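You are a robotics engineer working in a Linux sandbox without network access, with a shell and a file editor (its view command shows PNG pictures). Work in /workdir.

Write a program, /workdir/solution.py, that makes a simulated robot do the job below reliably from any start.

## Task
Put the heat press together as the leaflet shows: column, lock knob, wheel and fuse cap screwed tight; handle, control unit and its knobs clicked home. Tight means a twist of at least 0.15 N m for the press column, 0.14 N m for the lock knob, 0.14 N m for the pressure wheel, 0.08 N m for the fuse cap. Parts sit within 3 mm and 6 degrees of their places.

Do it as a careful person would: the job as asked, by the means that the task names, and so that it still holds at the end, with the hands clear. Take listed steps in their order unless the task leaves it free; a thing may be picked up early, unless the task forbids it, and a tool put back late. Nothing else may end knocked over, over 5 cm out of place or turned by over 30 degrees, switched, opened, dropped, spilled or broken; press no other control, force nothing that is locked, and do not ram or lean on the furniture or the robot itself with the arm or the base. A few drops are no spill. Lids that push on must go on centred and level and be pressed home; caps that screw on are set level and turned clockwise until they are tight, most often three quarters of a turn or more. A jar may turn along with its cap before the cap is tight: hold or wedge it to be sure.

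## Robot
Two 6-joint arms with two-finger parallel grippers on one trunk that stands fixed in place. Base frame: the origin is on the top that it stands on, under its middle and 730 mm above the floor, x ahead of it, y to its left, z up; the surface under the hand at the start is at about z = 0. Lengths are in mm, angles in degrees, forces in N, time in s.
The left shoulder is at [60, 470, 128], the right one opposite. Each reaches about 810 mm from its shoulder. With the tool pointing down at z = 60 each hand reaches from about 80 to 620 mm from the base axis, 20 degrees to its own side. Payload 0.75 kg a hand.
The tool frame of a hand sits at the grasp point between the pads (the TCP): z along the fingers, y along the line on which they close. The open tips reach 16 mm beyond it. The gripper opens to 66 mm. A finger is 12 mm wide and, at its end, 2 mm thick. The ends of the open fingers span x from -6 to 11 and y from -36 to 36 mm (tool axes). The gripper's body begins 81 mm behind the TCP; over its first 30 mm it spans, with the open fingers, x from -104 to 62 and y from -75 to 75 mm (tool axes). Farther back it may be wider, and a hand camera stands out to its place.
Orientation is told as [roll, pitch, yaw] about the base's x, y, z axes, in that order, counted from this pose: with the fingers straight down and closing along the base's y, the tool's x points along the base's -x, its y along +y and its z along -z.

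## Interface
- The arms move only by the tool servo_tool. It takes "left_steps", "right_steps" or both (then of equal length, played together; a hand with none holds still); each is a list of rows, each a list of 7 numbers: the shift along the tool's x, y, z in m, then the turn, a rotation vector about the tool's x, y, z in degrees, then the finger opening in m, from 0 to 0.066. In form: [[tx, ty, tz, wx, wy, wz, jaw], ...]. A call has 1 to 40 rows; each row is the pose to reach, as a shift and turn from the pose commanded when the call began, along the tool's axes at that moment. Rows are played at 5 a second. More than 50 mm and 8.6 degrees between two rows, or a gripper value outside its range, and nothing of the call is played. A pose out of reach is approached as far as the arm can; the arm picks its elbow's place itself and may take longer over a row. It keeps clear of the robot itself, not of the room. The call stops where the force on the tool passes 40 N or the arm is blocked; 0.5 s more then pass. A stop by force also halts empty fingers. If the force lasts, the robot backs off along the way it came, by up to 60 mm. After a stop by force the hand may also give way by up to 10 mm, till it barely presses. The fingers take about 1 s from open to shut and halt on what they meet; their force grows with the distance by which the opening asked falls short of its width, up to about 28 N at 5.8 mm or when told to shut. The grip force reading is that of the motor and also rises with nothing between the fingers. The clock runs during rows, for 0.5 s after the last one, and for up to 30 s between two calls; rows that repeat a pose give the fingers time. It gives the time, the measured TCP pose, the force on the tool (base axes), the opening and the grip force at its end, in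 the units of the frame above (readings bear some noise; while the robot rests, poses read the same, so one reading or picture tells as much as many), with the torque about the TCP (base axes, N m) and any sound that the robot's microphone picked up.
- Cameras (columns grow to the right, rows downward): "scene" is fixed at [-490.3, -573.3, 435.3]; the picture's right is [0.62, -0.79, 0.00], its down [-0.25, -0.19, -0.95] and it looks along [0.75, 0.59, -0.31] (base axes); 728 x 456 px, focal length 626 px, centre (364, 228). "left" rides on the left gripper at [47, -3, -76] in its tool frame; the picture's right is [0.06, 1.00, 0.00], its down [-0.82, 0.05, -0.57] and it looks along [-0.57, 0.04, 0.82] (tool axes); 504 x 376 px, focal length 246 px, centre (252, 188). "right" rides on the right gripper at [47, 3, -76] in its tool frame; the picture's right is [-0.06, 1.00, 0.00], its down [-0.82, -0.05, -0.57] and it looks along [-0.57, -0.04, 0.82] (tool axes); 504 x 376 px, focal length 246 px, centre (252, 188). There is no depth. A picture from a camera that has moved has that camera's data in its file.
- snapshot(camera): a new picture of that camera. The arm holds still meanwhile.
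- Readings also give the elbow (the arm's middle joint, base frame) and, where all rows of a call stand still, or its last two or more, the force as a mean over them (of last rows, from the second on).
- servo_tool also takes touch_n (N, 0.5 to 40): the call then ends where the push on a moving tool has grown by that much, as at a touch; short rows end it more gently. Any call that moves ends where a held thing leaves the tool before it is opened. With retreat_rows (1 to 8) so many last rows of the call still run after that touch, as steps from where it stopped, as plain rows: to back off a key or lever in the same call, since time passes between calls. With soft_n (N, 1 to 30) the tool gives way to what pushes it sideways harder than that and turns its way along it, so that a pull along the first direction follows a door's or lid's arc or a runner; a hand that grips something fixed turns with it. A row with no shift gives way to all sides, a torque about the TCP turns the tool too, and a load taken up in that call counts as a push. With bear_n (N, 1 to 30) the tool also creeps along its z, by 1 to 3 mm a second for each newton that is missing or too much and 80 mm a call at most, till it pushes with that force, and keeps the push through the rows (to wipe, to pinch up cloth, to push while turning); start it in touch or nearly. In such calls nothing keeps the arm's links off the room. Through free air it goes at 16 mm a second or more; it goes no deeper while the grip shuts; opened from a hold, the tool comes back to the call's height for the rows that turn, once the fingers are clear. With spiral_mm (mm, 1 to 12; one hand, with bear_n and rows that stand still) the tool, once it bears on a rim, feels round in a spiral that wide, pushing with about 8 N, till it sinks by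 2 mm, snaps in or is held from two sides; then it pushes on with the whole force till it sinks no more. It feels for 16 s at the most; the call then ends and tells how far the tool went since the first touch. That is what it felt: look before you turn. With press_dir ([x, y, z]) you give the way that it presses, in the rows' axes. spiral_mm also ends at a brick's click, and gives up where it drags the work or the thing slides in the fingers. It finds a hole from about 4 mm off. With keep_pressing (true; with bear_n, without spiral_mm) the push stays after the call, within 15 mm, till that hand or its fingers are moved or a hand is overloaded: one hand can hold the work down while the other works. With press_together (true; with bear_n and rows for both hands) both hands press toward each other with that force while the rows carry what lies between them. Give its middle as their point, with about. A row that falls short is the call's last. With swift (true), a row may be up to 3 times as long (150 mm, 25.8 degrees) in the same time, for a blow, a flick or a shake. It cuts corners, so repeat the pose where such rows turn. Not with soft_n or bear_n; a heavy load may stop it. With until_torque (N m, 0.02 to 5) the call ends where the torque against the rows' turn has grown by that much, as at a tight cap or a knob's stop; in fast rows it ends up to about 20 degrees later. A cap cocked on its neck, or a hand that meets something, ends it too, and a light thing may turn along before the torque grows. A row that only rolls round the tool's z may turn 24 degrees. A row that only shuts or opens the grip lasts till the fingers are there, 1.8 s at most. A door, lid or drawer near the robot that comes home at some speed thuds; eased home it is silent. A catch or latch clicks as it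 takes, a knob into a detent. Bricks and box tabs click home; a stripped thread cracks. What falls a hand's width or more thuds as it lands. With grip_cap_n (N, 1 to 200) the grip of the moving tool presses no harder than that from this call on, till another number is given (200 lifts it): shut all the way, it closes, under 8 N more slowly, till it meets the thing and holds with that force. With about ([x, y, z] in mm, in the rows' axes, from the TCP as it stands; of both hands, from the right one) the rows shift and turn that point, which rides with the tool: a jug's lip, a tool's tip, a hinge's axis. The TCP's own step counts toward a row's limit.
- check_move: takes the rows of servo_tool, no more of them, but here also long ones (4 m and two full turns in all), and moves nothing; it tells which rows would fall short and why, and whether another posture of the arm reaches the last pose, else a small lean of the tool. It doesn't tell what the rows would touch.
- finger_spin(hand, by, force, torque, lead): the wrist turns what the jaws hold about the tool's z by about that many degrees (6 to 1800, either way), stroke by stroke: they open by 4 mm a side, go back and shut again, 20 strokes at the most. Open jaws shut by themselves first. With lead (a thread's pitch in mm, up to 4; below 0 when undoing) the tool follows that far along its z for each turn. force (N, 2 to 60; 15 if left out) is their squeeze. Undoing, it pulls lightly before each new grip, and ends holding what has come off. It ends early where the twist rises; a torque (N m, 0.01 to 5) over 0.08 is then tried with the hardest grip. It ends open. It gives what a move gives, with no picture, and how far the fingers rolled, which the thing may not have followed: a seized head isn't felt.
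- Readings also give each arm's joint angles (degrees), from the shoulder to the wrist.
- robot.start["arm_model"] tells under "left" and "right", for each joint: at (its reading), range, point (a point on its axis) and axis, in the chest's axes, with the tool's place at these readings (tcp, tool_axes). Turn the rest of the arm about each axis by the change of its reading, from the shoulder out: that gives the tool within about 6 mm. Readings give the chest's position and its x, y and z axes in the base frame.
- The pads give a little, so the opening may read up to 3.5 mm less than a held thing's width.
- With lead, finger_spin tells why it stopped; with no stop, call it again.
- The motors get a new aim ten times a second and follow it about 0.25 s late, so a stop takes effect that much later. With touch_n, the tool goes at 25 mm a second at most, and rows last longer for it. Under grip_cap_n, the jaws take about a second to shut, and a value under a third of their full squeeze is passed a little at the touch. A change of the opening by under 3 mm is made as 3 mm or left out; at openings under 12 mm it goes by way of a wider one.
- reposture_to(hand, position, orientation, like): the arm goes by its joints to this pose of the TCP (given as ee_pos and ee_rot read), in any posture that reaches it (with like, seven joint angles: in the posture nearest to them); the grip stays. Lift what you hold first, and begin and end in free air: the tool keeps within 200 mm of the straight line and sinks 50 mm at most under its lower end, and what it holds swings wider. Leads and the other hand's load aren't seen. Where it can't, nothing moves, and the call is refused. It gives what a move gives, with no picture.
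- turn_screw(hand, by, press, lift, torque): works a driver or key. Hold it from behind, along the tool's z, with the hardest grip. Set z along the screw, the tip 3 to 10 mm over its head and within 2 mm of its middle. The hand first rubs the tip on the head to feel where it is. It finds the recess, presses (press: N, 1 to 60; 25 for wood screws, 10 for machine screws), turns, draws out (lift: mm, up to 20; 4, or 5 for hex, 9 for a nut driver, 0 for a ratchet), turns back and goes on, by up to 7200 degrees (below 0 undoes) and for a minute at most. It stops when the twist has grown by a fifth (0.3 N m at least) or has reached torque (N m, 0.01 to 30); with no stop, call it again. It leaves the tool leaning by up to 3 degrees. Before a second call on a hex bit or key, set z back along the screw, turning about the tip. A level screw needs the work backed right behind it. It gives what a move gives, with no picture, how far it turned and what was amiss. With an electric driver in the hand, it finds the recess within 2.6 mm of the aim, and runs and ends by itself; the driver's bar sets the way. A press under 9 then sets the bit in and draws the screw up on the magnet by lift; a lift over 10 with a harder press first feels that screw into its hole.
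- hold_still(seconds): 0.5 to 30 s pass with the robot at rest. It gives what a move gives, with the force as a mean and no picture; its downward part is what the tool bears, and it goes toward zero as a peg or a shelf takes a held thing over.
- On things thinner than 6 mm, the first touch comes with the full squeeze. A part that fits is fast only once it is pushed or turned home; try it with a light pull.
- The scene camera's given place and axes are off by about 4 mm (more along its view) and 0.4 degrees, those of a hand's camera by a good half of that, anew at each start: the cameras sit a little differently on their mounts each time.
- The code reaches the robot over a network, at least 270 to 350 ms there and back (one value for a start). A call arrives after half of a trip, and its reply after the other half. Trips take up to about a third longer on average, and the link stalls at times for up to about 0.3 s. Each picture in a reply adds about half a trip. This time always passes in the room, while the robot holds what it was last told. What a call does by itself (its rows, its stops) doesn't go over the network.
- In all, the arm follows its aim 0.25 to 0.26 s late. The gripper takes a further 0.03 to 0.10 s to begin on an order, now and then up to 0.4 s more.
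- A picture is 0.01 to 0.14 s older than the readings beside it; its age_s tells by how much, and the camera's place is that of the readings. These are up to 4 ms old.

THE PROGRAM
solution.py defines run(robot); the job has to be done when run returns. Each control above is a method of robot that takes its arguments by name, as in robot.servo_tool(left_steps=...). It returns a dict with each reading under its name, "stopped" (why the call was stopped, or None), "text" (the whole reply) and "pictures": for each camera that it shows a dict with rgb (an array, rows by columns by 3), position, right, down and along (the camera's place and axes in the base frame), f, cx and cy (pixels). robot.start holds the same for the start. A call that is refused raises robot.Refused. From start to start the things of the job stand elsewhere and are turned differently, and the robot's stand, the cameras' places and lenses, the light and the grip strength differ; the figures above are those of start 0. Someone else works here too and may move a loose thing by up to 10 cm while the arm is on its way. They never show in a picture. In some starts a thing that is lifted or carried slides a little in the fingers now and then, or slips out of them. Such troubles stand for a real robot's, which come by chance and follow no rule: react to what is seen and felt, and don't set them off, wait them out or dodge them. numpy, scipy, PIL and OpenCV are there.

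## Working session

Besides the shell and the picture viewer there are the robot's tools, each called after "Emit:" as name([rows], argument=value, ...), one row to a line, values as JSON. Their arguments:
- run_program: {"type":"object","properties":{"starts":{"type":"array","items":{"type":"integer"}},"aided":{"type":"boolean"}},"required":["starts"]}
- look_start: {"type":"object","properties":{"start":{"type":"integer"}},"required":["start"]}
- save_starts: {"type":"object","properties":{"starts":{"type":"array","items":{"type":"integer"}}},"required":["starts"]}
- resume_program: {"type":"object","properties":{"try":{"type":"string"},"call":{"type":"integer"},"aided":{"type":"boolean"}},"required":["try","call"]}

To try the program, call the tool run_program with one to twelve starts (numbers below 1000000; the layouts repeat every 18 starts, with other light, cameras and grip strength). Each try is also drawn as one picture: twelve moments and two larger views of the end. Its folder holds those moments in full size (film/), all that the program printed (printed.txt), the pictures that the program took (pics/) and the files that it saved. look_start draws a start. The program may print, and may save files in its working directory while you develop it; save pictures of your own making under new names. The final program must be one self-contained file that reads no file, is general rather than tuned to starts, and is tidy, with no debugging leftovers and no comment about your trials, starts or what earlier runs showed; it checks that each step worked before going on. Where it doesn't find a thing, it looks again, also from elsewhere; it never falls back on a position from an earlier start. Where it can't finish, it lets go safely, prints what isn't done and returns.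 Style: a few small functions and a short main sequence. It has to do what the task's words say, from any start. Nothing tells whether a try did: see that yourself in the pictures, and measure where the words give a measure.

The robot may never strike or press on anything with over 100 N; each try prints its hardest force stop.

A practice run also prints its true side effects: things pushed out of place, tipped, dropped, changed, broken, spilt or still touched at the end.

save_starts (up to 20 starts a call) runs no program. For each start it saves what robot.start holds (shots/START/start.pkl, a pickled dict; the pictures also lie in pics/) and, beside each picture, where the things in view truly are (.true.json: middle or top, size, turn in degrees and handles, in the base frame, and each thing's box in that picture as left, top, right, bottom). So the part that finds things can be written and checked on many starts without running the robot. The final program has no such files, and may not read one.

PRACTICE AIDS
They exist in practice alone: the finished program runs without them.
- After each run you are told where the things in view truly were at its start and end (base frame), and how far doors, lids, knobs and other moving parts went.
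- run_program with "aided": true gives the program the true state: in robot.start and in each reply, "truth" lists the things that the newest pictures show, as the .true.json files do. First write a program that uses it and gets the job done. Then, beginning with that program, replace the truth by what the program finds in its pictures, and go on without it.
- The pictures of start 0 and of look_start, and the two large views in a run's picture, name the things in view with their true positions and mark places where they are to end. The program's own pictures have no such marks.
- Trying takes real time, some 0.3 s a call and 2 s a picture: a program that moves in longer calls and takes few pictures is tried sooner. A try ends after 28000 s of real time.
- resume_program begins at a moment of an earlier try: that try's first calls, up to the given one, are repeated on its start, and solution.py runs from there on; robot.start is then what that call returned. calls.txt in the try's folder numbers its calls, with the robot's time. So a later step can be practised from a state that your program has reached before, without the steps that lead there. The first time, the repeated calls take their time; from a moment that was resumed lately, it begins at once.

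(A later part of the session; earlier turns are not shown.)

Emit:
run_program(starts=[8,2,13], aided=true)

```text
start 8: the program ran to its end; ended at 612 s after 299 calls; force stops 0; side effects: none; picture: runs/008_start8/film.png
truly, at the start (base frame, mm): heat press base middle [348.0, 76.0, 25.0], turned -96.0 degrees; lower platen middle [232.0, 442.0, 15.0], turned -90.0 degrees; silicone pad middle [315.0, 442.0, 11.0], turned -90.0 degrees; heater head middle [400.0, 442.0, 54.0], turned -90.0 degrees; coil spring middle [127.0, 290.0, 13.0], turned -40.0 degrees; spacer tube middle [239.0, 290.0, 45.0], turned 20.0 degrees; press arm middle [475.0, 417.0, 18.0], turned 0.0 degrees; fuse middle [385.0, -285.0, 21.0], turned -90.0 degrees; press column middle [465.0, 298.0, 73.0], turned -90.0 degrees; lock knob middle [210.0, -150.0, 17.0], turned -93.0 degrees; pressure wheel middle [144.0, -221.0, 12.0], turned 151.0 degrees; handle rod middle [460.0, -285.0, 48.0], turned -90.0 degrees; handle grip middle [216.0, -100.0, 18.0], turned 102.0 degrees; control unit middle [425.0, -125.0, 34.0], turned -90.0 degrees; heat knob middle [281.0, -86.0, 13.0], turned -137.0 degrees; time knob middle [342.0, -257.0, 13.0], turned 121.0 degrees
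truly, at the end (base frame, mm): heat press base middle [348.0, 76.0, 25.0], turned -96.0 degrees; lower platen middle [232.0, 442.0, 15.0], turned -90.0 degrees; silicone pad middle [315.0, 442.0, 11.0], turned -90.0 degrees; heater head middle [400.0, 442.0, 54.0], turned -90.0 degrees; coil spring middle [127.0, 290.0, 13.0], turned -40.0 degrees; spacer tube middle [239.0, 290.0, 45.0], turned 20.0 degrees; press arm middle [475.0, 417.0, 18.0], turned 0.0 degrees; press column middle [465.0, 298.0, 73.0], turned -90.0 degrees; lock knob middle [210.0, -150.0, 17.0], turned -93.0 degrees; pressure wheel middle [144.0, -221.0, 12.0], turned 151.0 degrees; handle rod middle [460.0, -285.0, 48.0], turned -90.0 degrees; handle grip middle [216.0, -100.0, 18.0], turned 102.0 degrees; control unit middle [425.0, -125.0, 34.0], turned -90.0 degrees; heat knob middle [281.0, -86.0, 13.0], turned -137.0 degrees; time knob middle [342.0, -257.0, 13.0], turned 121.0 degrees; fuse cap middle [292.0, -282.0, 12.0], turned -85.0 degrees

start 2: the program ran to its end; ended at 639 s after 308 calls; force stops 0; side effects: none; picture: runs/008_start2/film.png
truly, at the start (base frame, mm): heat press base middle [315.0, 45.0, 25.0], turned 18.0 degrees; lower platen middle [232.0, 392.0, 15.0], turned -90.0 degrees; silicone pad middle [315.0, 392.0, 11.0], turned -90.0 degrees; heater head middle [400.0, 392.0, 54.0], turned -90.0 degrees; coil spring middle [327.0, 255.0, 18.0], turned 46.0 degrees; spacer tube middle [147.0, 320.0, 40.0], turned -4.0 degrees; press arm middle [475.0, 367.0, 18.0], turned 0.0 degrees; press column middle [465.0, 248.0, 73.0], turned -90.0 degrees; lock knob middle [212.0, -136.0, 17.0], turned -63.0 degrees; pressure wheel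 middle [129.0, -199.0, 12.0], turned -149.0 degrees; handle rod middle [460.0, -335.0, 48.0], turned -90.0 degrees; handle grip middle [276.0, -322.0, 18.0], turned -78.0 degrees; control unit middle [425.0, -175.0, 34.0], turned -90.0 degrees; heat knob middle [315.0, -170.0, 13.0], turned -90.0 degrees; time knob middle [431.0, -278.0, 13.0], turned -159.0 degrees; control tray middle [350.0, -250.0, 13.0], turned -90.0 degrees
truly, at the end (base frame, mm): heat press base middle [315.0, 45.0, 25.0], turned 18.0 degrees; lower platen middle [232.0, 392.0, 15.0], turned -90.0 degrees; silicone pad middle [315.0, 392.0, 11.0], turned -90.0 degrees; heater head middle [400.0, 392.0, 54.0], turned -90.0 degrees; coil spring middle [327.0, 255.0, 18.0], turned 46.0 degrees; spacer tube middle [147.0, 320.0, 40.0], turned -4.0 degrees; press arm middle [475.0, 367.0, 18.0], turned 0.0 degrees; fuse middle [368.0, -339.0, 21.0], turned -92.0 degrees; press column middle [465.0, 248.0, 73.0], turned -90.0 degrees; lock knob middle [204.0, -133.0, 17.0], turned -65.0 degrees; pressure wheel middle [129.0, -199.0, 12.0], turned -149.0 degrees; handle rod middle [443.0, -343.0, 48.0], turned -84.0 degrees; handle grip middle [265.0, -321.0, 18.0], turned -1.0 degrees; control unit middle [415.0, -181.0, 34.0], turned -92.0 degrees; heat knob middle [305.0, -171.0, 13.0], turned -93.0 degrees; time knob middle [417.0, -284.0, 13.0], turned -162.0 degrees

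start 13: the program ran to its end; ended at 642 s after 318 calls; force stops 0; side effects: none; picture: runs/008_start13/film.png
truly, at the start (base frame, mm): heat press base middle [348.0, 66.0, 25.0], turned -8.0 degrees; lower platen middle [227.0, 407.0, 15.0], turned -91.0 degrees; silicone pad middle [310.0, 406.0, 11.0], turned -91.0 degrees; heater head middle [395.0, 404.0, 54.0], turned -91.0 degrees; coil spring middle [48.0, 232.0, 13.0], turned 5.0 degrees; spacer tube middle [317.0, 312.0, 45.0], turned -168.0 degrees; press arm middle [470.0, 377.0, 18.0], turned -1.0 degrees; fuse middle [385.0, -335.0, 21.0], turned -90.0 degrees; press column middle [457.0, 259.0, 73.0], turned -91.0 degrees; pressure wheel middle [83.0, -280.0, 12.0], turned -80.0 degrees; handle rod middle [460.0, -335.0, 48.0], turned -90.0 degrees; handle grip middle [255.0, -177.0, 18.0], turned -145.0 degrees; control unit middle [425.0, -175.0, 34.0], turned -90.0 degrees; heat knob middle [322.0, -150.0, 13.0], turned 5.0 degrees; time knob middle [334.0, -295.0, 13.0], turned 119.0 degrees; fuse cap middle [313.0, -415.0, 7.0], turned 2.0 degrees
truly, at the end (base frame, mm): heat press base middle [348.0, 66.0, 25.0], turned -8.0 degrees; lower platen middle [227.0, 407.0, 15.0], turned -91.0 degrees; silicone pad middle [310.0, 406.0, 11.0], turned -91.0 degrees; heater head middle [395.0, 404.0, 54.0], turned -91.0 degrees; coil spring middle [48.0, 232.0, 13.0], turned 5.0 degrees; spacer tube middle [317.0, 312.0, 45.0], turned -168.0 degrees; press arm middle [470.0, 377.0, 18.0], turned -1.0 degrees; fuse middle [385.0, -335.0, 21.0], turned -90.0 degrees; press column middle [457.0, 259.0, 73.0], turned -91.0 degrees; lock knob middle [3.0, -135.0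, 12.0], turned -115.0 degrees; pressure wheel middle [83.0, -280.0, 12.0], turned -80.0 degrees; handle rod middle [460.0, -335.0, 48.0], turned -90.0 degrees; handle grip middle [258.0, -181.0, 18.0], turned -65.0 degrees; control unit middle [426.0, -186.0, 34.0], turned -75.0 degrees; heat knob middle [322.0, -150.0, 13.0], turned 5.0 degrees; time knob middle [334.0, -295.0, 13.0], turned 119.0 degrees
```

```bash
cd /workdir; cat $(ls -d runs/* | tail -1)/out.txt | sed 's/  */ /g' | cut -c1-250
```

```text
/workdir/runs/008_start8 True
fingers True
left base 0.9 436 [-0.79 10.91 1.16 1.56 0.91 1.37]
fingers True
left base 0.8 430 [ 4.91 -1.44 -1.21 0.89 -0.37 -0.31]
left base 0.71 402 [-0.24 -1.61 -1.07 0.73 0.32 0.2 ]
left base 0.84 376 [ 2.05 -0.4 -1.4 0.64 0.04 0.29]
left base 0.91 396 [-0.59 0.15 -0.71 -0.02 -0.11 -0.04]
left base 0.94 328 [-0.2 -0.32 0.12 -0.04 -0.74 -0.17]
[-0. 0.26 -0.24 2.48 1.08 -1.88 -0. 0. -0.55 -0.49 -0.09 0. -3.61 0.48 -1.72 0.19 -0.13 -0.14]
fingers True
right base 0.91 387 [-6.46 0.35 -1.55 -2.57 -0.19 0.07]
fingers True
right base 0.95 386 [-1.16 0.95 1. -0.11 0.23 -0.05]
right base 0.91 444 [-1.36 0.03 0.75 0.09 0.46 0.2 ]
right base 0.91 372 [ 0.96 -0.27 -0.37 -0.15 -0.21 0.03]
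right base 0.96 449 [ 0.73 0.24 -0.33 0.13 -0.11 0.17]
right base 0.89 445 [ 0.75 0.56 -0.35 0.52 0.14 -0.11]
[ 0.56 0.04 0.12 -2.05 -0.51 0.1 -2.94 -1.7 -2.37 0.23 -0.19 0.14 -0.58 -3.29 0.2 -0.3 -0.13 -0.08]
[347.39 73.7 0.05 -0.06 0.02 -95.51]
press column first [ 1.25 0.63 -1.02] settled [0.24 0.15 0.25] 6 [-0.14 -0.95 -0.21 -0.15 -0.17 -0.16 0.1 1.03 0.58 0.17 0.07 -0.05]
 creep [ 0.52 -0.18 0.28]
press arm first [1.19 0.34 1.55] settled [-0.11 0.1 0.49] 2 [-0.23 -0.94 -0.39 -0.05 0. -0.24 0.1 1.03 0.58 0.17 0.21 -0.05]
 creep [ 0.19 -0.14 0.34]
heater head first [-0.17 0.21 -0.65] settled [-0.1 0.02 -0.07] 7 [-0.18 -0.82 -0.19 0.08 -0.12 -0.15 0.12 0.84 0.63 -0.03 0.21 0.05]
 creep [ 0.3 -0.29 -0.32]
silicone pad first [ 2.21 -0.13 1.96] settled [-0.07 -0.1 -0.58] 3 [-0.16 -0.65 -0.43 0.08 -0.13 -0.09 0.06 0.87 0.63 -0.03 0.21 0.05]
 creep [ 0.04 -0.53 -0.51]
lower platen first [0.27 0.76 0.9 ] settled [ 0.18 -0.05 0.54] 2 [-0.16 -0.33 -0.43 -0.07 -0.1 0.03 0.18 0.79 0.63 -0.03 0.21 0.11]
 creep [ 0.41 -0.52 0.52]
spacer tube first [-0.57 -0.41 -0.64] settled [ 0.01 -0.19 0.32] 7 [-0.05 -0.41 -0.37 -0.07 -0.15 0.04 0.35 0.8 0.47 -0.03 0.09 0.45]
 creep [ 0.23 -1.05 0.25]
coil spring first [-0.55 -1.23 0.86] settled [ 0.22 0.08 -0.31] 2 [-0.05 -0.32 -0.35 -0.07 -0.17 0.04 0.35 0.8 0.47 -0.03 0.09 0.39]
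 creep [ 0.21 -1.19 -0.26]
control unit first [-0.36 0. -3.77] settled [-0.46 0.4 -0.65] 8 [-0.05 -1.09 -0.59 -0.34 -0.25 -0.2 0.08 1.36 0.3 0. 0.34 0.2 ]
 creep [-0.51 0.42 -0.41]
handle rod first [0.09 0.12 1.42] settled [-0.02 0.12 0. ] 3 [-0.05 -1.06 -0.46 -0.11 -0.02 -0.2 0.13 1.24 0.17 -0.05 0.21 0.2 ]
 creep [ 0.07 -0.04 0.16]
fuse first [ 0.61 -0.27 -1.55] settled [0.54 0.47 0.8 ] 8 [-0.11 -1.01 -0.48 -0.08 0.18 -0.22 0.1 1.24 -0. -0.11 0.1 0.32]
 creep [0.32 0.28 0.95]
time knob first [-1.54 -0.09 -1.52] settled [ 0.43 0.04 -0. ] 8 [-0.2 -0.87 -0.48 -0.08 0.21 -0.19 0.01 0.97 0.18 -0.07 0.12 0.1 ]
 creep [ 0.32 -0.14 0.13]
fuse cap first [-1.07 -0.66 -0.51] settled [0.12 0.05 0.2 ] 8 [-0.21 -0.85 -0.38 -0.35 0.24 -0.16 0.03 0.8 0.21 -0.15 0.32 0.1 ]
 creep [-0.07 -0.06 0.56]
heat knob first [-0.79 0.7 -0.69] settled [-0.69 0.71 -0.18] 8 [-0.21 -0.92 -0.29 -0.18 0.11 -0.16 0.1 0.76 -0. -0.07 0.11 0.21]
 creep [-1.04 0.43 0.21]
handle grip first [0.78 0.55 0.39] settled [-0.21 -0.14 -0.41] 4 [-0.27 -0.92 -0.47 -0.18 0.04 -0.28 0.09 0.96 0.02 0.02 0.1 0.14]
 creep [-0.74 -0.75 -0.05]
lock knob first [-1.31 -0.05 -1.86] settled [0.17 0.23 0.25] 7 [-0.16 -0.92 -0.32 -0.1 0.15 -0.28 0.19 1.19 0.05 -0.17 0.18 0.31]
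 creep [-0.11 -0.12 0.36]
pressure wheel first [0.58 0.38 0.05] settled [-0.15 0.28 -0.15] 8 [-0.08 -0.7 -0.53 -0.28 0.15 -0.28 0.21 1.29 0.08 -0.18 0.34 0.47]
 creep [-0.37 -0.27 0.28]
```

```bash
cd /workdir && ls . src dev runs && wc -l src/* dev/*
```

```text
.:
__pycache__
dev
pics
runs
shots
solution.py
src
start0
view

dev:
G.pkl
an.py
an2.py
an3.py
basefit.py
e1.py
e2.py
e3.py
e4.py
e5.py
e6.py
fingerfit.py
hooks.py
kin.py
lib.py
mk.sh
mont.py
plot.py
pnp.pkl
pnp.py
rect.py
truth.py
vis.py

runs:
002_start1
003_start0
004_start2
005_start13
006_start12
006_start2
007_start8
008_start13
008_start2
008_start8

src:
a_geom.py
b_shape.py
c_parts.py
d_fit.py
e_hand.py
   121 src/a_geom.py
    62 src/b_shape.py
     8 src/c_parts.py
   198 src/d_fit.py
   231 src/e_hand.py
    24 dev/G.pkl
     7 dev/an.py
    46 dev/an2.py
    13 dev/an3.py
    34 dev/basefit.py
    17 dev/e1.py
    15 dev/e2.py
    27 dev/e3.py
    29 dev/e4.py
    25 dev/e5.py
    18 dev/e6.py
    42 dev/fingerfit.py
    51 dev/hooks.py
    69 dev/kin.py
   671 dev/lib.py
     3 dev/mk.sh
    19 dev/mont.py
    16 dev/plot.py
   589 dev/pnp.pkl
    10 dev/pnp.py
    13 dev/rect.py
     6 dev/truth.py
   115 dev/vis.py
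  2479 total
```

```bash
cd /workdir && cat src/a_geom.py src/b_shape.py src/c_parts.py
```

```text
"""Puts the heat press together in the order of its leaflet.

Lengths are in mm and angles in degrees; a pose is a 4 x 4 matrix. Every part is found in the
hand cameras' pictures by fitting its outline, and the same fits correct the arms' readings.
"""
from dataclasses import dataclass, field
from itertools import product

import cv2
import numpy as np
from scipy.spatial.transform import Rotation

# ---------------------------------------------------------------- poses

RAD = np.pi / 180
UP = np.array([0., 0., 1.])
norm = np.linalg.norm


def rotation(vector):
    return cv2.Rodrigues(np.asarray(vector, float) * RAD)[0]


def rotation_vector(matrix):
    return Rotation.from_matrix(matrix[:3, :3]).as_rotvec(degrees=True)


def pose(place=(0, 0, 0), axes=np.eye(3)):
    result = np.eye(4)
    result[:3, :3], result[:3, 3] = axes, place
    return result


def shift(x=0., y=0., z=0.):
    return pose((x, y, z))


def turn(x=0., y=0., z=0.):
    return pose(axes=rotation((x, y, z)))


def inverse(frame):
    return pose(-frame[:3, :3].T @ frame[:3, 3], frame[:3, :3].T)


def apply(frame, points):
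    return np.asarray(points) @ frame[:3, :3].T + frame[:3, 3]


def from_twist(twist):
    return pose(twist[:3], rotation(twist[3:]))


def to_twist(frame):
    return np.r_[frame[:3, 3], rotation_vector(frame)]


def unit(vectors):
    return vectors / (norm(vectors, axis=-1, keepdims=True) + 1e-12)


def heading(vector):
    return np.arctan2(vector[1], vector[0]) / RAD


def angle_between(a, b):
    return np.arccos(np.clip(unit(a) @ unit(b), -1, 1)) / RAD


def spread(sigmas, frame=np.eye(4)):
    """Covariance of a twist of the frame, from deviations along and about the outer axes."""
    axes = np.kron(np.eye(2), frame[:3, :3])
    return axes.T @ np.diag(np.square(sigmas, dtype=float)) @ axes


# ---------------------------------------------------------------- kinematics

UPPER_ARM, UPPER_ARM_BEND, FOREARM, WRIST_TO_TCP = 305.85, 11.23, 300., 199.8
JOINT_RANGE = np.array([[-175, -104, 2, -175, -105, -175], [175, 70, 178, 175, 126, 175]])
SIGN = {"left": -1, "right": 1}
SHOULDER = {side: np.array([60., -470. * sign, 128.]) for side, sign in SIGN.items()}
TOOL_DOWN = turn(y=180)


def joint_frames(side, q):
    """The frames behind the six joints, and the tool's."""
    sign = SIGN[side]
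    waist = pose(SHOULDER[side]) @ turn(z=sign * q[0])
    upper = waist @ turn(y=q[1] + UPPER_ARM_BEND)
    fore = upper @ shift(z=UPPER_ARM) @ turn(y=q[2] - UPPER_ARM_BEND)
    roll = fore @ shift(z=FOREARM) @ turn(z=sign * q[3])
    pitch = roll @ turn(y=q[4])
    spin = pitch @ turn(z=sign * q[5])
    return np.array([waist, upper, fore, roll, pitch, spin, spin @ shift(z=WRIST_TO_TCP)])


def joint_angles(side, tool):
    """The elbow-up posture for a tool pose; the elbow comes out straight if it is too far."""
    wrist = tool[:3, 3] - WRIST_TO_TCP * tool[:3, 2] - SHOULDER[side]
    span = norm(wrist)
    lean = np.arctan2(np.hypot(*wrist[:2]), wrist[2]) / RAD
    lift, drop = (np.arccos(min((a * a + span * span - b * b) / (2 * a * span), 1)) / RAD
                  for a, b in ((UPPER_ARM, FOREARM), (FOREARM, UPPER_ARM)))
    m = (rotation(UP * heading(wrist)) @ rotation((0, lean + drop, 0))).T @ tool[:3, :3]
    sign = SIGN[side]
    return np.array([sign * heading(wrist), lean - lift - UPPER_ARM_BEND,
                     lift + drop + UPPER_ARM_BEND, sign * heading(m[:, 2]),
                     np.arccos(min(m[2, 2], 1)) / RAD, sign * heading((-m[2, 0], m[2, 1]))])


def comfortable(q):
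    """True if the posture keeps off the joints' stops, the straight elbow and the straight wrist."""
    return bool(np.all(q > JOINT_RANGE[0] + 6) and np.all(q < JOINT_RANGE[1] - 6)
                and q[2] > 27 and q[4] > 14 and abs(q[3]) < 110)


def read_pose(reply, side):
    axes = Rotation.from_euler("xyz", reply[side + "_ee_rot"], degrees=True).as_matrix()
    return pose(reply[side + "_ee_pos"], axes) @ TOOL_DOWN


# ---------------------------------------------------------------- shapes

COLOURS = {"pale": (190, 190, 190), "teal": (50, 135, 142), "black": (50, 50, 53),
           "hole": (20, 35, 38), "red": (190, 68, 60), "blue": (55, 92, 180),
           "orange": (225, 135, 55), "gold": (160, 130, 45), "wood": (185, 148, 100),
           "yellow": (225, 185, 70), "metal": (170, 170, 175), "white": (215, 212, 205)}
CIRCLE = 1.005 * np.array([(np.cos(a), np.sin(a)) for a in np.arange(24) * np.pi / 12]) / 2
SQUARE = np.array([(1, 1), (-1, 1), (-1, -1), (1, -1)]) / 2


@dataclass
class Solid:
    """A convex solid between a lower and an upper outline."""
    colour: str
    lower: np.ndarray
    upper: np.ndarray

    def __post_init__(self):
        lower, upper, count = self.lower, self.upper, len(self.lower)
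        next_lower, next_upper = np.roll(lower, -1, 0), np.roll(upper, -1, 0)
        sides = unit(np.cross(next_lower - lower, upper - lower))
        self.normals = np.vstack([sides, UP, -UP])
        self.offsets = np.r_[(sides * lower).sum(1), upper[0, 2], -lower[0, 2]]
        self.corners = np.vstack([lower, upper])
        self.centre = self.corners.mean(0)
        self.radius = norm(self.corners - self.centre, axis=1).max()
        up, sharp = np.tile(UP, (count, 1)), np.ones(count)
        # An edge is its two ends, the normals of its two faces and whether it is a crease.
        self.edges = np.c_[upper, next_upper, sides, up, sharp]
        if upper[0, 2] - lower[0, 2] > .5:
            self.edges = np.vstack([
                self.edges, np.c_[lower, next_lower, sides, -up, sharp],
                np.c_[lower, upper, sides, np.roll(sides, 1, 0), sharp * (count == 4)]])


def prism(colour, outline, z0, z1, at=(0, 0), top=None):
    rings = (outline, z0), (outline if top is None else top, z1)
    return Solid(colour, *(np.c_[np.add(ring, at), np.full(len(ring), z)] for ring, z in rings))


def box(colour, length, width, z0, z1, at=(0, 0)):
    return prism(colour, SQUARE * (length, width), z0, z1, at)


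def drum(colour, diameter, z0, z1, at=(0, 0), top=None):
    return prism(colour, CIRCLE * diameter, z0, z1, at, CIRCLE * (top or diameter))


def rim(colour, length, width, wall, z0, z1, at=(0, 0)):
    x, y = at
    return [solid for k in (-.5, .5) for solid in (
        box(colour, wall, width, z0, z1, (x + k * (length - wall), y)),
        box(colour, length, wall, z0, z1, (x, y + k * (width - wall))))]


def finger(side, opening):
    def outline(x0, x1, y0, y1):
        return (np.array([(x1, y1), (x0, y1), (x0, y0), (x1, y0)]) * (1, side))[::side]
    return prism("black", outline(-14.4, 17.4, 3.87, 19.2), -25, 14.25, (0, side * opening / 2),
                 top=outline(-.3, 9.7, -.06, 1.46))


# ---------------------------------------------------------------- the kit

BOSS, POST, SOCKET = (-40.2, 65.8), (-40.3, -45.5), (78.9, -10.2)
BASE = [box("teal", 240, 210, 5, 12.7), drum("teal", 41.6, 12.7, 44.5, BOSS),
        drum("hole", 15, 44.5, 44.55, BOSS), box("teal", 69.3, 39.4, 12.7, 42.1, POST),
        box("metal", 48.7, 21.8, 42.1, 48.5, POST), *rim("black", 64, 118.5, 3.6, 12.7, 19.5, SOCKET)]
```

```bash
cd /workdir && cat src/d_fit.py src/e_hand.py
```

```text
# ---------------------------------------------------------------- fitting outlines to pictures

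def tint(rgb):
    """Log brightness and two hues, which shade hardly changes."""
    rgb = np.asarray(rgb, np.float32)
    total = np.maximum(rgb.sum(-1), 0) + 40
    return np.stack([.35 * np.log(total), 2 * (rgb[..., 0] - rgb[..., 1]) / total,
                     2 * (rgb[..., 2] - rgb[..., 1]) / total], -1)


TINTS = tint(list(COLOURS.values()))


def white_balanced(rgb):
    pixels = rgb[::3, ::3].reshape(-1, 3).astype(float)
    low, high = pixels.min(1), pixels.max(1)
    greys = pixels[(low > 70) & (high < 250) & (low > .68 * high)]
    cast = np.median(greys / greys.mean(1, keepdims=True), 0) if len(greys) > 50 else 1
    return (rgb / cast).astype(np.float32)


class View:
    """A hand camera's picture with the posture in which it was taken."""

    def __init__(self, hand, picture, q):
        self.hand, self.q, self.opening = hand, q, hand.width
        self.image = white_balanced(picture["rgb"])
        self.focal, self.centre = picture["f"], np.array([picture["cx"], picture["cy"]]) - .5
        self.hidden = self.finger_mask()

    @property
    def tool(self):
        return self.hand.frames(self.q)[-1]

    @property
    def camera(self):
        return self.tool @ self.hand.mount

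    def pixels(self, points):
        return self.centre + self.focal * points[..., :2] / np.maximum(points[..., 2:], 1)

    def rays(self, pixels):
        return unit(np.c_[(pixels - self.centre) / self.focal, np.ones(len(pixels))])

    def shows(self, pixels):
        size = np.array(self.hidden.shape[::-1])
        u, v = np.clip(pixels.round(), 0, size - 1).astype(int).T
        return (pixels > 3).all(1) & (pixels < size - 4).all(1) & (self.hidden[v, u] == 0)

    def finger_mask(self):
        blade = [(-.3, 0, 14.3), (9.7, 0, 14.3), (9.7, 1.5, 14.3), (20.5, 26, -40),
                 (-26, 7, -58), (-26, 60, -58), (20, 40, -55)]
        knuckle = [(19, 12, -29), (21, 17, -33), (22, 30, -33), (22, 50, -35), (10, 8, -55),
                   (20, 50, -55)]
        mask = np.zeros(self.image.shape[:2], np.uint8)
        for corners, side in product((blade, knuckle), (1, -1)):
            corners = np.add(corners, (0, self.opening / 2, 0)) * (1, side, 1)
            outline = self.pixels(apply(inverse(self.hand.mount), corners))
            cv2.fillConvexPoly(mask, cv2.convexHull(outline.round().astype(np.int32)), 1)
        return cv2.dilate(mask, np.ones((7, 7), np.uint8))


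def cast_rays(scene, rays):
    """Distance and colour of what each ray meets first; the scene is in the camera's frame."""
    depth, colour = np.full(len(rays), np.inf), np.zeros(len(rays), int)
    for shape, frame in scene:
        eye, along = inverse(frame)[:3, 3], rays @ frame[:3, :3]
        for solid in shape:
            offset = solid.centre - eye
            near = np.flatnonzero(offset @ offset - (along @ offset) ** 2 < solid.radius ** 2)
            slope = along[near] @ solid.normals.T + 1e-12
            cut = (solid.offsets - solid.normals @ eye) / slope
            entry = np.where(slope < 0, cut, -np.inf).max(1)
            hit = (entry < np.where(slope > 0, cut, np.inf).min(1)) & (entry > 0) \
                & (entry < depth[near])
            depth[near[hit]], colour[near[hit]] = entry[hit], list(COLOURS).index(solid.colour)
    return depth, colour


@dataclass
class Outline:
    """Points on a shape's visible edges, their normals in the picture and the step in tint there."""
    points: np.ndarray
    pixels: np.ndarray
    normals: np.ndarray
    steps: np.ndarray
    border: np.ndarray


def visible_outline(view, shape, frame, others, gap=3):
    edges = np.vstack([solid.edges for solid in shape])
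    to_eye = inverse(frame)[:3, 3] - (edges[:, :3] + edges[:, 3:6]) / 2
    first, second = ((edges[:, k:k + 3] * to_eye).sum(1) > 0 for k in (6, 9))
    drawn = (first != second) | (first & second & (edges[:, 12] > 0))
    span = edges[:, 3:6] - edges[:, :3]
    length = norm(np.cross(span, to_eye), axis=1) / (to_eye ** 2).sum(1) * view.focal / gap * drawn
    ends = np.cumsum(length)
    marks = np.arange(.5, ends[-1])
    edge = np.searchsorted(ends, marks)
    points = edges[edge, 3:6] - ((ends[edge] - marks) / length[edge])[:, None] * span[edge]
    seen = apply(frame, points)
    keep = (seen[:, 2] > 15) & view.shows(view.pixels(seen))
    points, seen, edge = points[keep], seen[keep], edge[keep]
    pixels = view.pixels(seen)
    normals = unit(view.pixels(apply(frame, points + 1e-3 * span[edge])) - pixels)[:, ::-1] * (1, -1)
    rays = view.rays(np.vstack([pixels, pixels - .7 * normals, pixels + .7 * normals]))
    depth, colour = (a.reshape(3, -1) for a in cast_rays([(shape, frame), *others], rays))
    keep = depth[0] > norm(seen, axis=1) - .6
    return Outline(points[keep], pixels[keep], normals[keep],
                   (TINTS[colour[2]] - TINTS[colour[1]])[keep], (colour[1] != colour[2])[keep])


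def edge_scores(outline, change):
    """From 0 to 1, how well changes of tint (points x places x 3) match the outline's edges."""
    size = norm(outline.steps, axis=1)[:, None]
    coloured = (change * outline.steps[:, None]).sum(2) / (size ** 2 + 1e-6)
    plain = np.where(outline.border, .7, .35)[:, None] * np.tanh(norm(change, axis=2) / .08)
    return np.where(size > .15, np.tanh(2.5 * np.maximum(coloured, 0)), plain)


def sample(image, pixels):
    return cv2.remap(image, pixels.astype(np.float32), None, cv2.INTER_LINEAR,
                     borderMode=cv2.BORDER_REPLICATE)


def best_slide(view, outline, reach):
    """The shift in the picture that lays the outline best on the edges there."""
    stride = max(reach / 16, 1)
    steps = np.arange(-reach, reach + .1, stride)
    slides = np.stack(np.meshgrid(steps, steps), -1).reshape(-1, 2)
    tints = tint(cv2.GaussianBlur(view.image, (0, 0), .7))
    places, across = outline.pixels[:, None] + slides, outline.normals[:, None] * (.7 + .6 * stride)
    scores = edge_scores(outline, sample(tints, places + across) - sample(tints, places - across))
    scores = np.where(sample(view.hidden, places) > 0, .2, scores).mean(0)
    return slides[np.argmax(scores * (1 - .15 * (slides ** 2).sum(1) / reach ** 2))]


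def nearest_edges(view, outline, reach):
    """For each outline point the best edge across it: its distance in pixels and its score."""
    steps = np.arange(-reach - 1.5, reach + 1.6, .5)
    places = outline.pixels[:, None] + outline.normals[:, None] * steps[:, None]
    along = outline.normals[:, None, ::-1] * (1, -1)
    profile = sum(sample(view.image, places + k * along) for k in (-1, 0, 1)) / 3
    profile = cv2.GaussianBlur(profile, (5, 1), 1)
    contrast, tints = norm(profile[:, 4:] - profile[:, :-4], axis=2), tint(profile)
    before, here, after = contrast[:, :-2], contrast[:, 1:-1], contrast[:, 2:]
    scores = edge_scores(outline, tints[:, 6:] - tints[:, :-6])
    scores *= (here >= before) & (here > after) & (sample(view.hidden, places)[:, 3:-3] == 0)
    peaks = steps[3:-3] + .25 * (before - after) / np.minimum(before - 2 * here + after, -1e-6)
    best = np.arange(len(scores)), np.argmax(scores * np.exp(-.4 * (steps[3:-3] / reach) ** 2), 1)
    return np.clip(peaks[best], -reach - 1, reach + 1), scores[best]


def pixel_jacobian(view, frame, points, directions):
    """How far the points move in the picture along the directions with a twist of the frame."""
    seen = apply(frame, points)
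    slope = np.c_[directions, -(directions * seen[:, :2]).sum(1) / seen[:, 2]]
    slope = (slope * view.focal / seen[:, 2:]) @ frame[:3, :3]
    return np.c_[slope, np.cross(points, slope) * RAD]


@dataclass
class Fit:
    """A fitted pose, what the picture tells about its twist, and the share of edges found."""
    pose: np.ndarray
    information: np.ndarray
    quality: float = 0.
    count: int = 0


def fit(view, shape, guess, covariance, others=()):
    """Moves a shape from the guess, as far as the covariance allows, onto the picture's edges."""
    to_camera = inverse(view.camera)
    others = [(other, to_camera @ frame) for other, frame in others]
    start, prior, twist = to_camera @ guess, np.linalg.inv(covariance), np.zeros(6)
    for reach in (None, 8, 5, 3, 2, 1.5):
        frame = start @ from_twist(twist)
        outline = visible_outline(view, shape, frame, others)
        if len(outline.points) < 8:
            return Fit(guess, np.zeros((6, 6)))
        jacobian = pixel_jacobian(view, frame, outline.points, outline.normals)
        doubt = 1.5 + 2.5 * np.sqrt(((jacobian @ covariance) * jacobian).sum(1).mean())
        if reach is None:
            slide = best_slide(view, outline, min(doubt, 45))
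            gaps, scores, reach = outline.normals @ slide, np.ones(len(jacobian)), 100
        else:
            reach = min(reach, np.ceil(doubt))
            gaps, scores = nearest_edges(view, outline, reach)
        step = np.zeros(6)
        for scale in np.maximum(reach * np.array([.6, .4, .25, .2]), .45):
            weights = scores ** 2 / (1 + ((gaps - jacobian @ step) / scale) ** 2) / min(scale, 1) / 2
            information = jacobian.T @ (jacobian * weights[:, None])
            step = np.linalg.solve(information + prior, jacobian.T @ (weights * gaps) - prior @ twist)
        twist = to_twist(from_twist(twist) @ from_twist(step))
    found = ((np.abs(gaps - jacobian @ step) < 1) & (scores > .25))[outline.border]
    return Fit(guess @ from_twist(twist), information, found.sum() / (len(found) + 1), len(found))


# ---------------------------------------------------------------- the hands

# An arm's errors: six joint offsets, then the twists of its shoulder and of its camera's mount.
ERROR_SIGMAS = np.array([.6, .6, .6, 3, 2, 3, 4, 4, 3, .6, .6, .3, 1.6, 1.6, 2.2, .2, .2, .2])
# By how much friction leaves each joint beyond its command after it moved up, and down.
JOINT_LAG = np.array([[-.1, -.85, -.5, -.15, -.2, -.2], [.1, .85, .5, .15, .2, .2]])


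class Trouble(Exception):
    """A step did not go as planned."""


def picture_pose(picture):
    u, _, v = np.linalg.svd(np.column_stack([picture[k] for k in ("right", "down", "along")]))
    return pose(picture["position"], u @ v)


class Hand:
    """One arm, steered by its joints. Poses that it takes and gives are true ones, not readings."""

    def __init__(self, robot, side):
        self.robot, self.side, self.jaw, self.command = robot, side, 66., None
        self.errors, self.error_covariance = np.zeros(18), np.diag(ERROR_SIGMAS ** 2)
        self.error_prior = np.linalg.inv(self.error_covariance), np.zeros(18)
        self.lag, self.heard = JOINT_LAG.copy(), ""
        self.given_mount = inverse(read_pose(robot.start, side)) \
            @ picture_pose(robot.start["pictures"][side])
        self.read(robot.start)

    @property
    def mount(self):
        return self.given_mount @ from_twist(self.errors[12:])

    @property
    def footing(self):
        return pose(SHOULDER[self.side]) @ from_twist(self.errors[6:12]) @ pose(-SHOULDER[self.side])

    @property
    def tool(self):
        return self.frames(self.q)[-1]

    def frames(self, q):
        return self.footing @ joint_frames(self.side, q + self.errors[:6])

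    def posture(self, tool):
        return joint_angles(self.side, inverse(self.footing) @ tool) - self.errors[:6]

    def error_jacobian(self, q, frame):
        """The twist of a frame that rides on the camera, for a unit of each of the arm's errors."""
        frames, sign, zero = self.frames(q), SIGN[self.side], np.zeros((3, 3))
        camera = frames[-1] @ self.mount
        joints = [sign * frames[k, :3, 2] if k in (0, 3, 5) else frames[k, :3, 1] for k in range(6)]
        axes = np.vstack([joints, zero, np.eye(3), zero, camera[:3, :3].T])
        pivots = np.vstack([frames[:6, :3, 3], [frames[0, :3, 3]] * 6, [camera[:3, 3]] * 6])
        slides = np.vstack([zero, zero, np.eye(3), zero, camera[:3, :3].T, zero])
        slides += np.cross(axes, frame[:3, 3] - pivots) * RAD
        return np.c_[slides @ frame[:3, :3], axes @ frame[:3, :3]].T

    def read(self, reply):
        self.q = joint_angles(self.side, read_pose(reply, self.side))
        self.width = reply[self.side + "_width"]
        self.force = np.array(reply[self.side + "_wrist_force"])
        self.heard += reply["text"]

    def look(self):
        picture = self.robot.snapshot(camera=self.side)["pictures"][self.side]
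        self.q = joint_angles(self.side, picture_pose(picture) @ inverse(self.given_mount))
        return View(self, picture, self.q)

    def sag(self, q):
        """How far the arm's weight turns the joints beyond their command."""
        upper, fore = np.sin((q[1] + UPPER_ARM_BEND) * RAD), np.sin((q[1] + q[2]) * RAD)
        return np.array([0, 1.1 * upper + .65 * fore, .42 * fore, 0, 0, 0])

    def aim(self, q, motion):
        """The command under which the joints come to rest at q, moving in the given directions."""
        lag = np.select([motion > 0, motion < 0], self.lag, self.lag.mean(0))
        return q - self.sag(q) - lag

    def take_command(self):
        """Makes the commanded pose known by commanding the present one anew."""
        self.command = self.aim(self.q, np.zeros(6))
        tool = joint_frames(self.side, self.command)[-1]
        angles = Rotation.from_matrix((tool @ TOOL_DOWN)[:3, :3]).as_euler("xyz", degrees=True)
        self.read(self.robot.reposture_to(hand=self.side, position=tool[:3, 3].tolist(),
                                          orientation=angles.tolist()))

    def play(self, commands, **options):
        """Plays joint commands, split into rows that are short enough. Tells why it stopped."""
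        rows = [self.command]
        for command in commands:
            step = to_twist(inverse(joint_frames(self.side, rows[-1])[-1])
                            @ joint_frames(self.side, command)[-1])
            count = int(max(norm(step[:3]) / 47, norm(step[3:]) / 8.2)) + 1
            rows.extend(np.linspace(rows[-1], command, count + 1)[1:])
        for first in range(1, len(rows), 40):
            back = inverse(joint_frames(self.side, self.command)[-1])
            twists = [to_twist(back @ joint_frames(self.side, q)[-1]) for q in rows[first:first + 40]]
            steps = [np.r_[t[:3] / 1000, t[3:], self.jaw / 1000].tolist() for t in twists]
            reply = self.robot.servo_tool(**{self.side + "_steps": steps}, **options)
            self.read(reply)
            if reply["stopped"]:
                self.take_command()
                return reply["stopped"]
            self.command = rows[first + len(steps) - 1]
        return None

    def follow(self, postures, rest=1, **options):
        """Moves through the postures, first taking up each joint's friction."""
        path = np.array([self.q, *postures])
        motions = np.diff(path, axis=0) * (np.ptp(path, axis=0) > .03)
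        commands = [self.aim(q, motion) for q, motion in zip(path, [motions[0], *motions])]
        return self.play(commands + commands[-1:] * rest, **options)

    def line(self, tool, pace=25., **options):
        """Moves the tool in a straight line, by pace mm a row."""
        start = self.tool
        twist = to_twist(inverse(start) @ tool)
        count = int(max(norm(twist[:3]) / pace, norm(twist[3:]) / 7)) + 1
        return self.follow([self.posture(start @ from_twist(twist * k / count))
                            for k in range(1, count + 1)], **options)

    def swing(self, tool, pace=44.):
        """Moves to a pose by turning all joints evenly."""
        goal = self.posture(tool)
        frames = [joint_frames(self.side, q)[-1] for q in np.linspace(self.q, goal, 9)]
        steps = np.array([to_twist(inverse(a) @ b) for a, b in zip(frames, frames[1:])])
        count = 8 * max(norm(steps[:, :3], axis=1).max() / pace, norm(steps[:, 3:], axis=1).max() / 8)
        return self.follow(np.linspace(self.q, goal, int(count) + 2)[1:])

    def settle(self, tool, point=np.zeros(3), tolerance=.3):
        """Nudges the joints till a point of the tool lies over its place, learning their friction."""
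        goal = self.posture(tool)
        for _ in range(8):
            miss = apply(self.tool, point) - apply(tool, point)
            if norm(miss * (1, 1, .3)) < tolerance and np.abs(goal - self.q).max() < 2 * tolerance:
                return
            motion = (goal - self.q) * (np.abs(goal - self.q) > (.015, .04, .03, .05, .05, .1))
            push = self.aim(goal, motion)
            if self.play([push] * 4 + [self.aim(goal, np.zeros(6))]):
                return
            learnt = .8 * np.clip(self.q - goal, -.4, .4)
            self.lag += np.array([motion > 0, motion < 0]) * learnt


def find_fingers(view):
    """Fixes the camera's place on the gripper from where the picture shows the fingertips."""
    hand, tool, mask = view.hand, view.tool, view.hidden
    view.hidden = np.ones_like(mask)
    view.hidden[90:240, 70:-70] = 0
    jacobian = -hand.error_jacobian(view.q, tool) * (np.arange(18) >= 12)
    result = fit(view, [finger(side, view.opening) for side in (1, -1)], tool,
                 jacobian @ np.diag(ERROR_SIGMAS ** 2) @ jacobian.T)
    view.hidden = mask
    if result.quality > .6:
        weight = softened(result.information, spread((.3, .3, .4, .2, .2, .2)))
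        seen = to_twist(inverse(tool) @ result.pose) + jacobian @ hand.errors
        information, pull = hand.error_prior
        hand.error_prior = (information + jacobian.T @ weight @ jacobian,
                            pull + jacobian.T @ weight @ seen)
    return result.quality > .6


# ---------------------------------------------------------------- calibration

def softened(information, covariance):
    """The information that is left when an error with this covariance is added."""
    return np.linalg.solve(np.eye(6) + information @ covariance, information)


@dataclass
class Landmark:
    """A thing that rests level at a known height, with all sightings of it in that place."""
    pose: np.ndarray
    sightings: list = field(default_factory=list)

    def __post_init__(self):
        self.level = self.pose[2, 3]

    def add(self, view, result, size):
        seen = inverse(view.camera) @ result.pose
        eye = inverse(seen)[:3, 3]
        depth = np.r_[eye * norm(eye) * .5 / (view.focal * size), 0, 0, 0]
        noise = spread((.3, .3, .3, .15, .15, .1)) + np.outer(depth, depth)
        self.sightings.append((view.hand, view.q, seen, softened(result.information, noise)))

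    def equations(self, hands):
        """Normal equations in the hands' errors and, last, this landmark's twist."""
        matrix, vector = np.zeros((42, 42)), np.zeros(42)
        matrix[36:, 36:] = np.linalg.inv(spread((300, 300, .4, .15, .15, 100)))
        vector[36:] = matrix[36:, 36:] @ to_twist(inverse(self.pose) @ levelled(self.pose, self.level))
        for hand, q, seen, weight in self.sightings:
            miss = to_twist(inverse(self.pose) @ hand.frames(q)[-1] @ hand.mount @ seen)
            jacobian, first = np.c_[np.zeros((6, 36)), np.eye(6)], 18 * hands.index(hand)
            jacobian[:, first:first + 18] = -hand.error_jacobian(q, self.pose)
            weighted = jacobian.T @ weight / np.sqrt(1 + miss @ weight @ miss / 8)
            matrix, vector = matrix + weighted @ jacobian, vector + weighted @ miss
        return matrix, vector


def levelled(frame, height):
    return shift(*frame[:2, 3], height) @ turn(z=heading(frame[:3, 0]))


def calibrate(hands, landmarks, rounds=2):
    """Finds the arms' errors and the landmarks' poses that explain all sightings best."""
    for _ in range(rounds):
        matrix, vector, solved = np.zeros((36, 36)), np.zeros(36), []
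        blocks = [slice(0, 18), slice(18, 36)]
        for hand, block in zip(hands, blocks):
            matrix[block, block], pull = hand.error_prior
            vector[block] = pull - matrix[block, block] @ hand.errors
        for landmark in landmarks:
            m, v = landmark.equations(hands)
            solved.append(np.linalg.solve(m[36:, 36:], np.c_[m[36:, :36], v[36:]]))
            matrix += m[:36, :36] - m[:36, 36:] @ solved[-1][:, :36]
            vector += v[:36] - m[:36, 36:] @ solved[-1][:, 36]
        covariance = np.linalg.inv(matrix)
        step = covariance @ vector
        for hand, block in zip(hands, blocks):
            hand.errors, hand.error_covariance = hand.errors + step[block], covariance[block, block]
        for landmark, own in zip(landmarks, solved):
            landmark.pose = landmark.pose @ from_twist(own[:, 36] - own[:, :36] @ step)


def sight_doubt(view, frame):
    """Covariance of where a thing at a known pose seems to be in this view."""
    jacobian = view.hand.error_jacobian(view.q, frame)
    return 2 * jacobian @ view.hand.error_covariance @ jacobian.T + spread((.5, .5, .5, .2, .2, .15))
```

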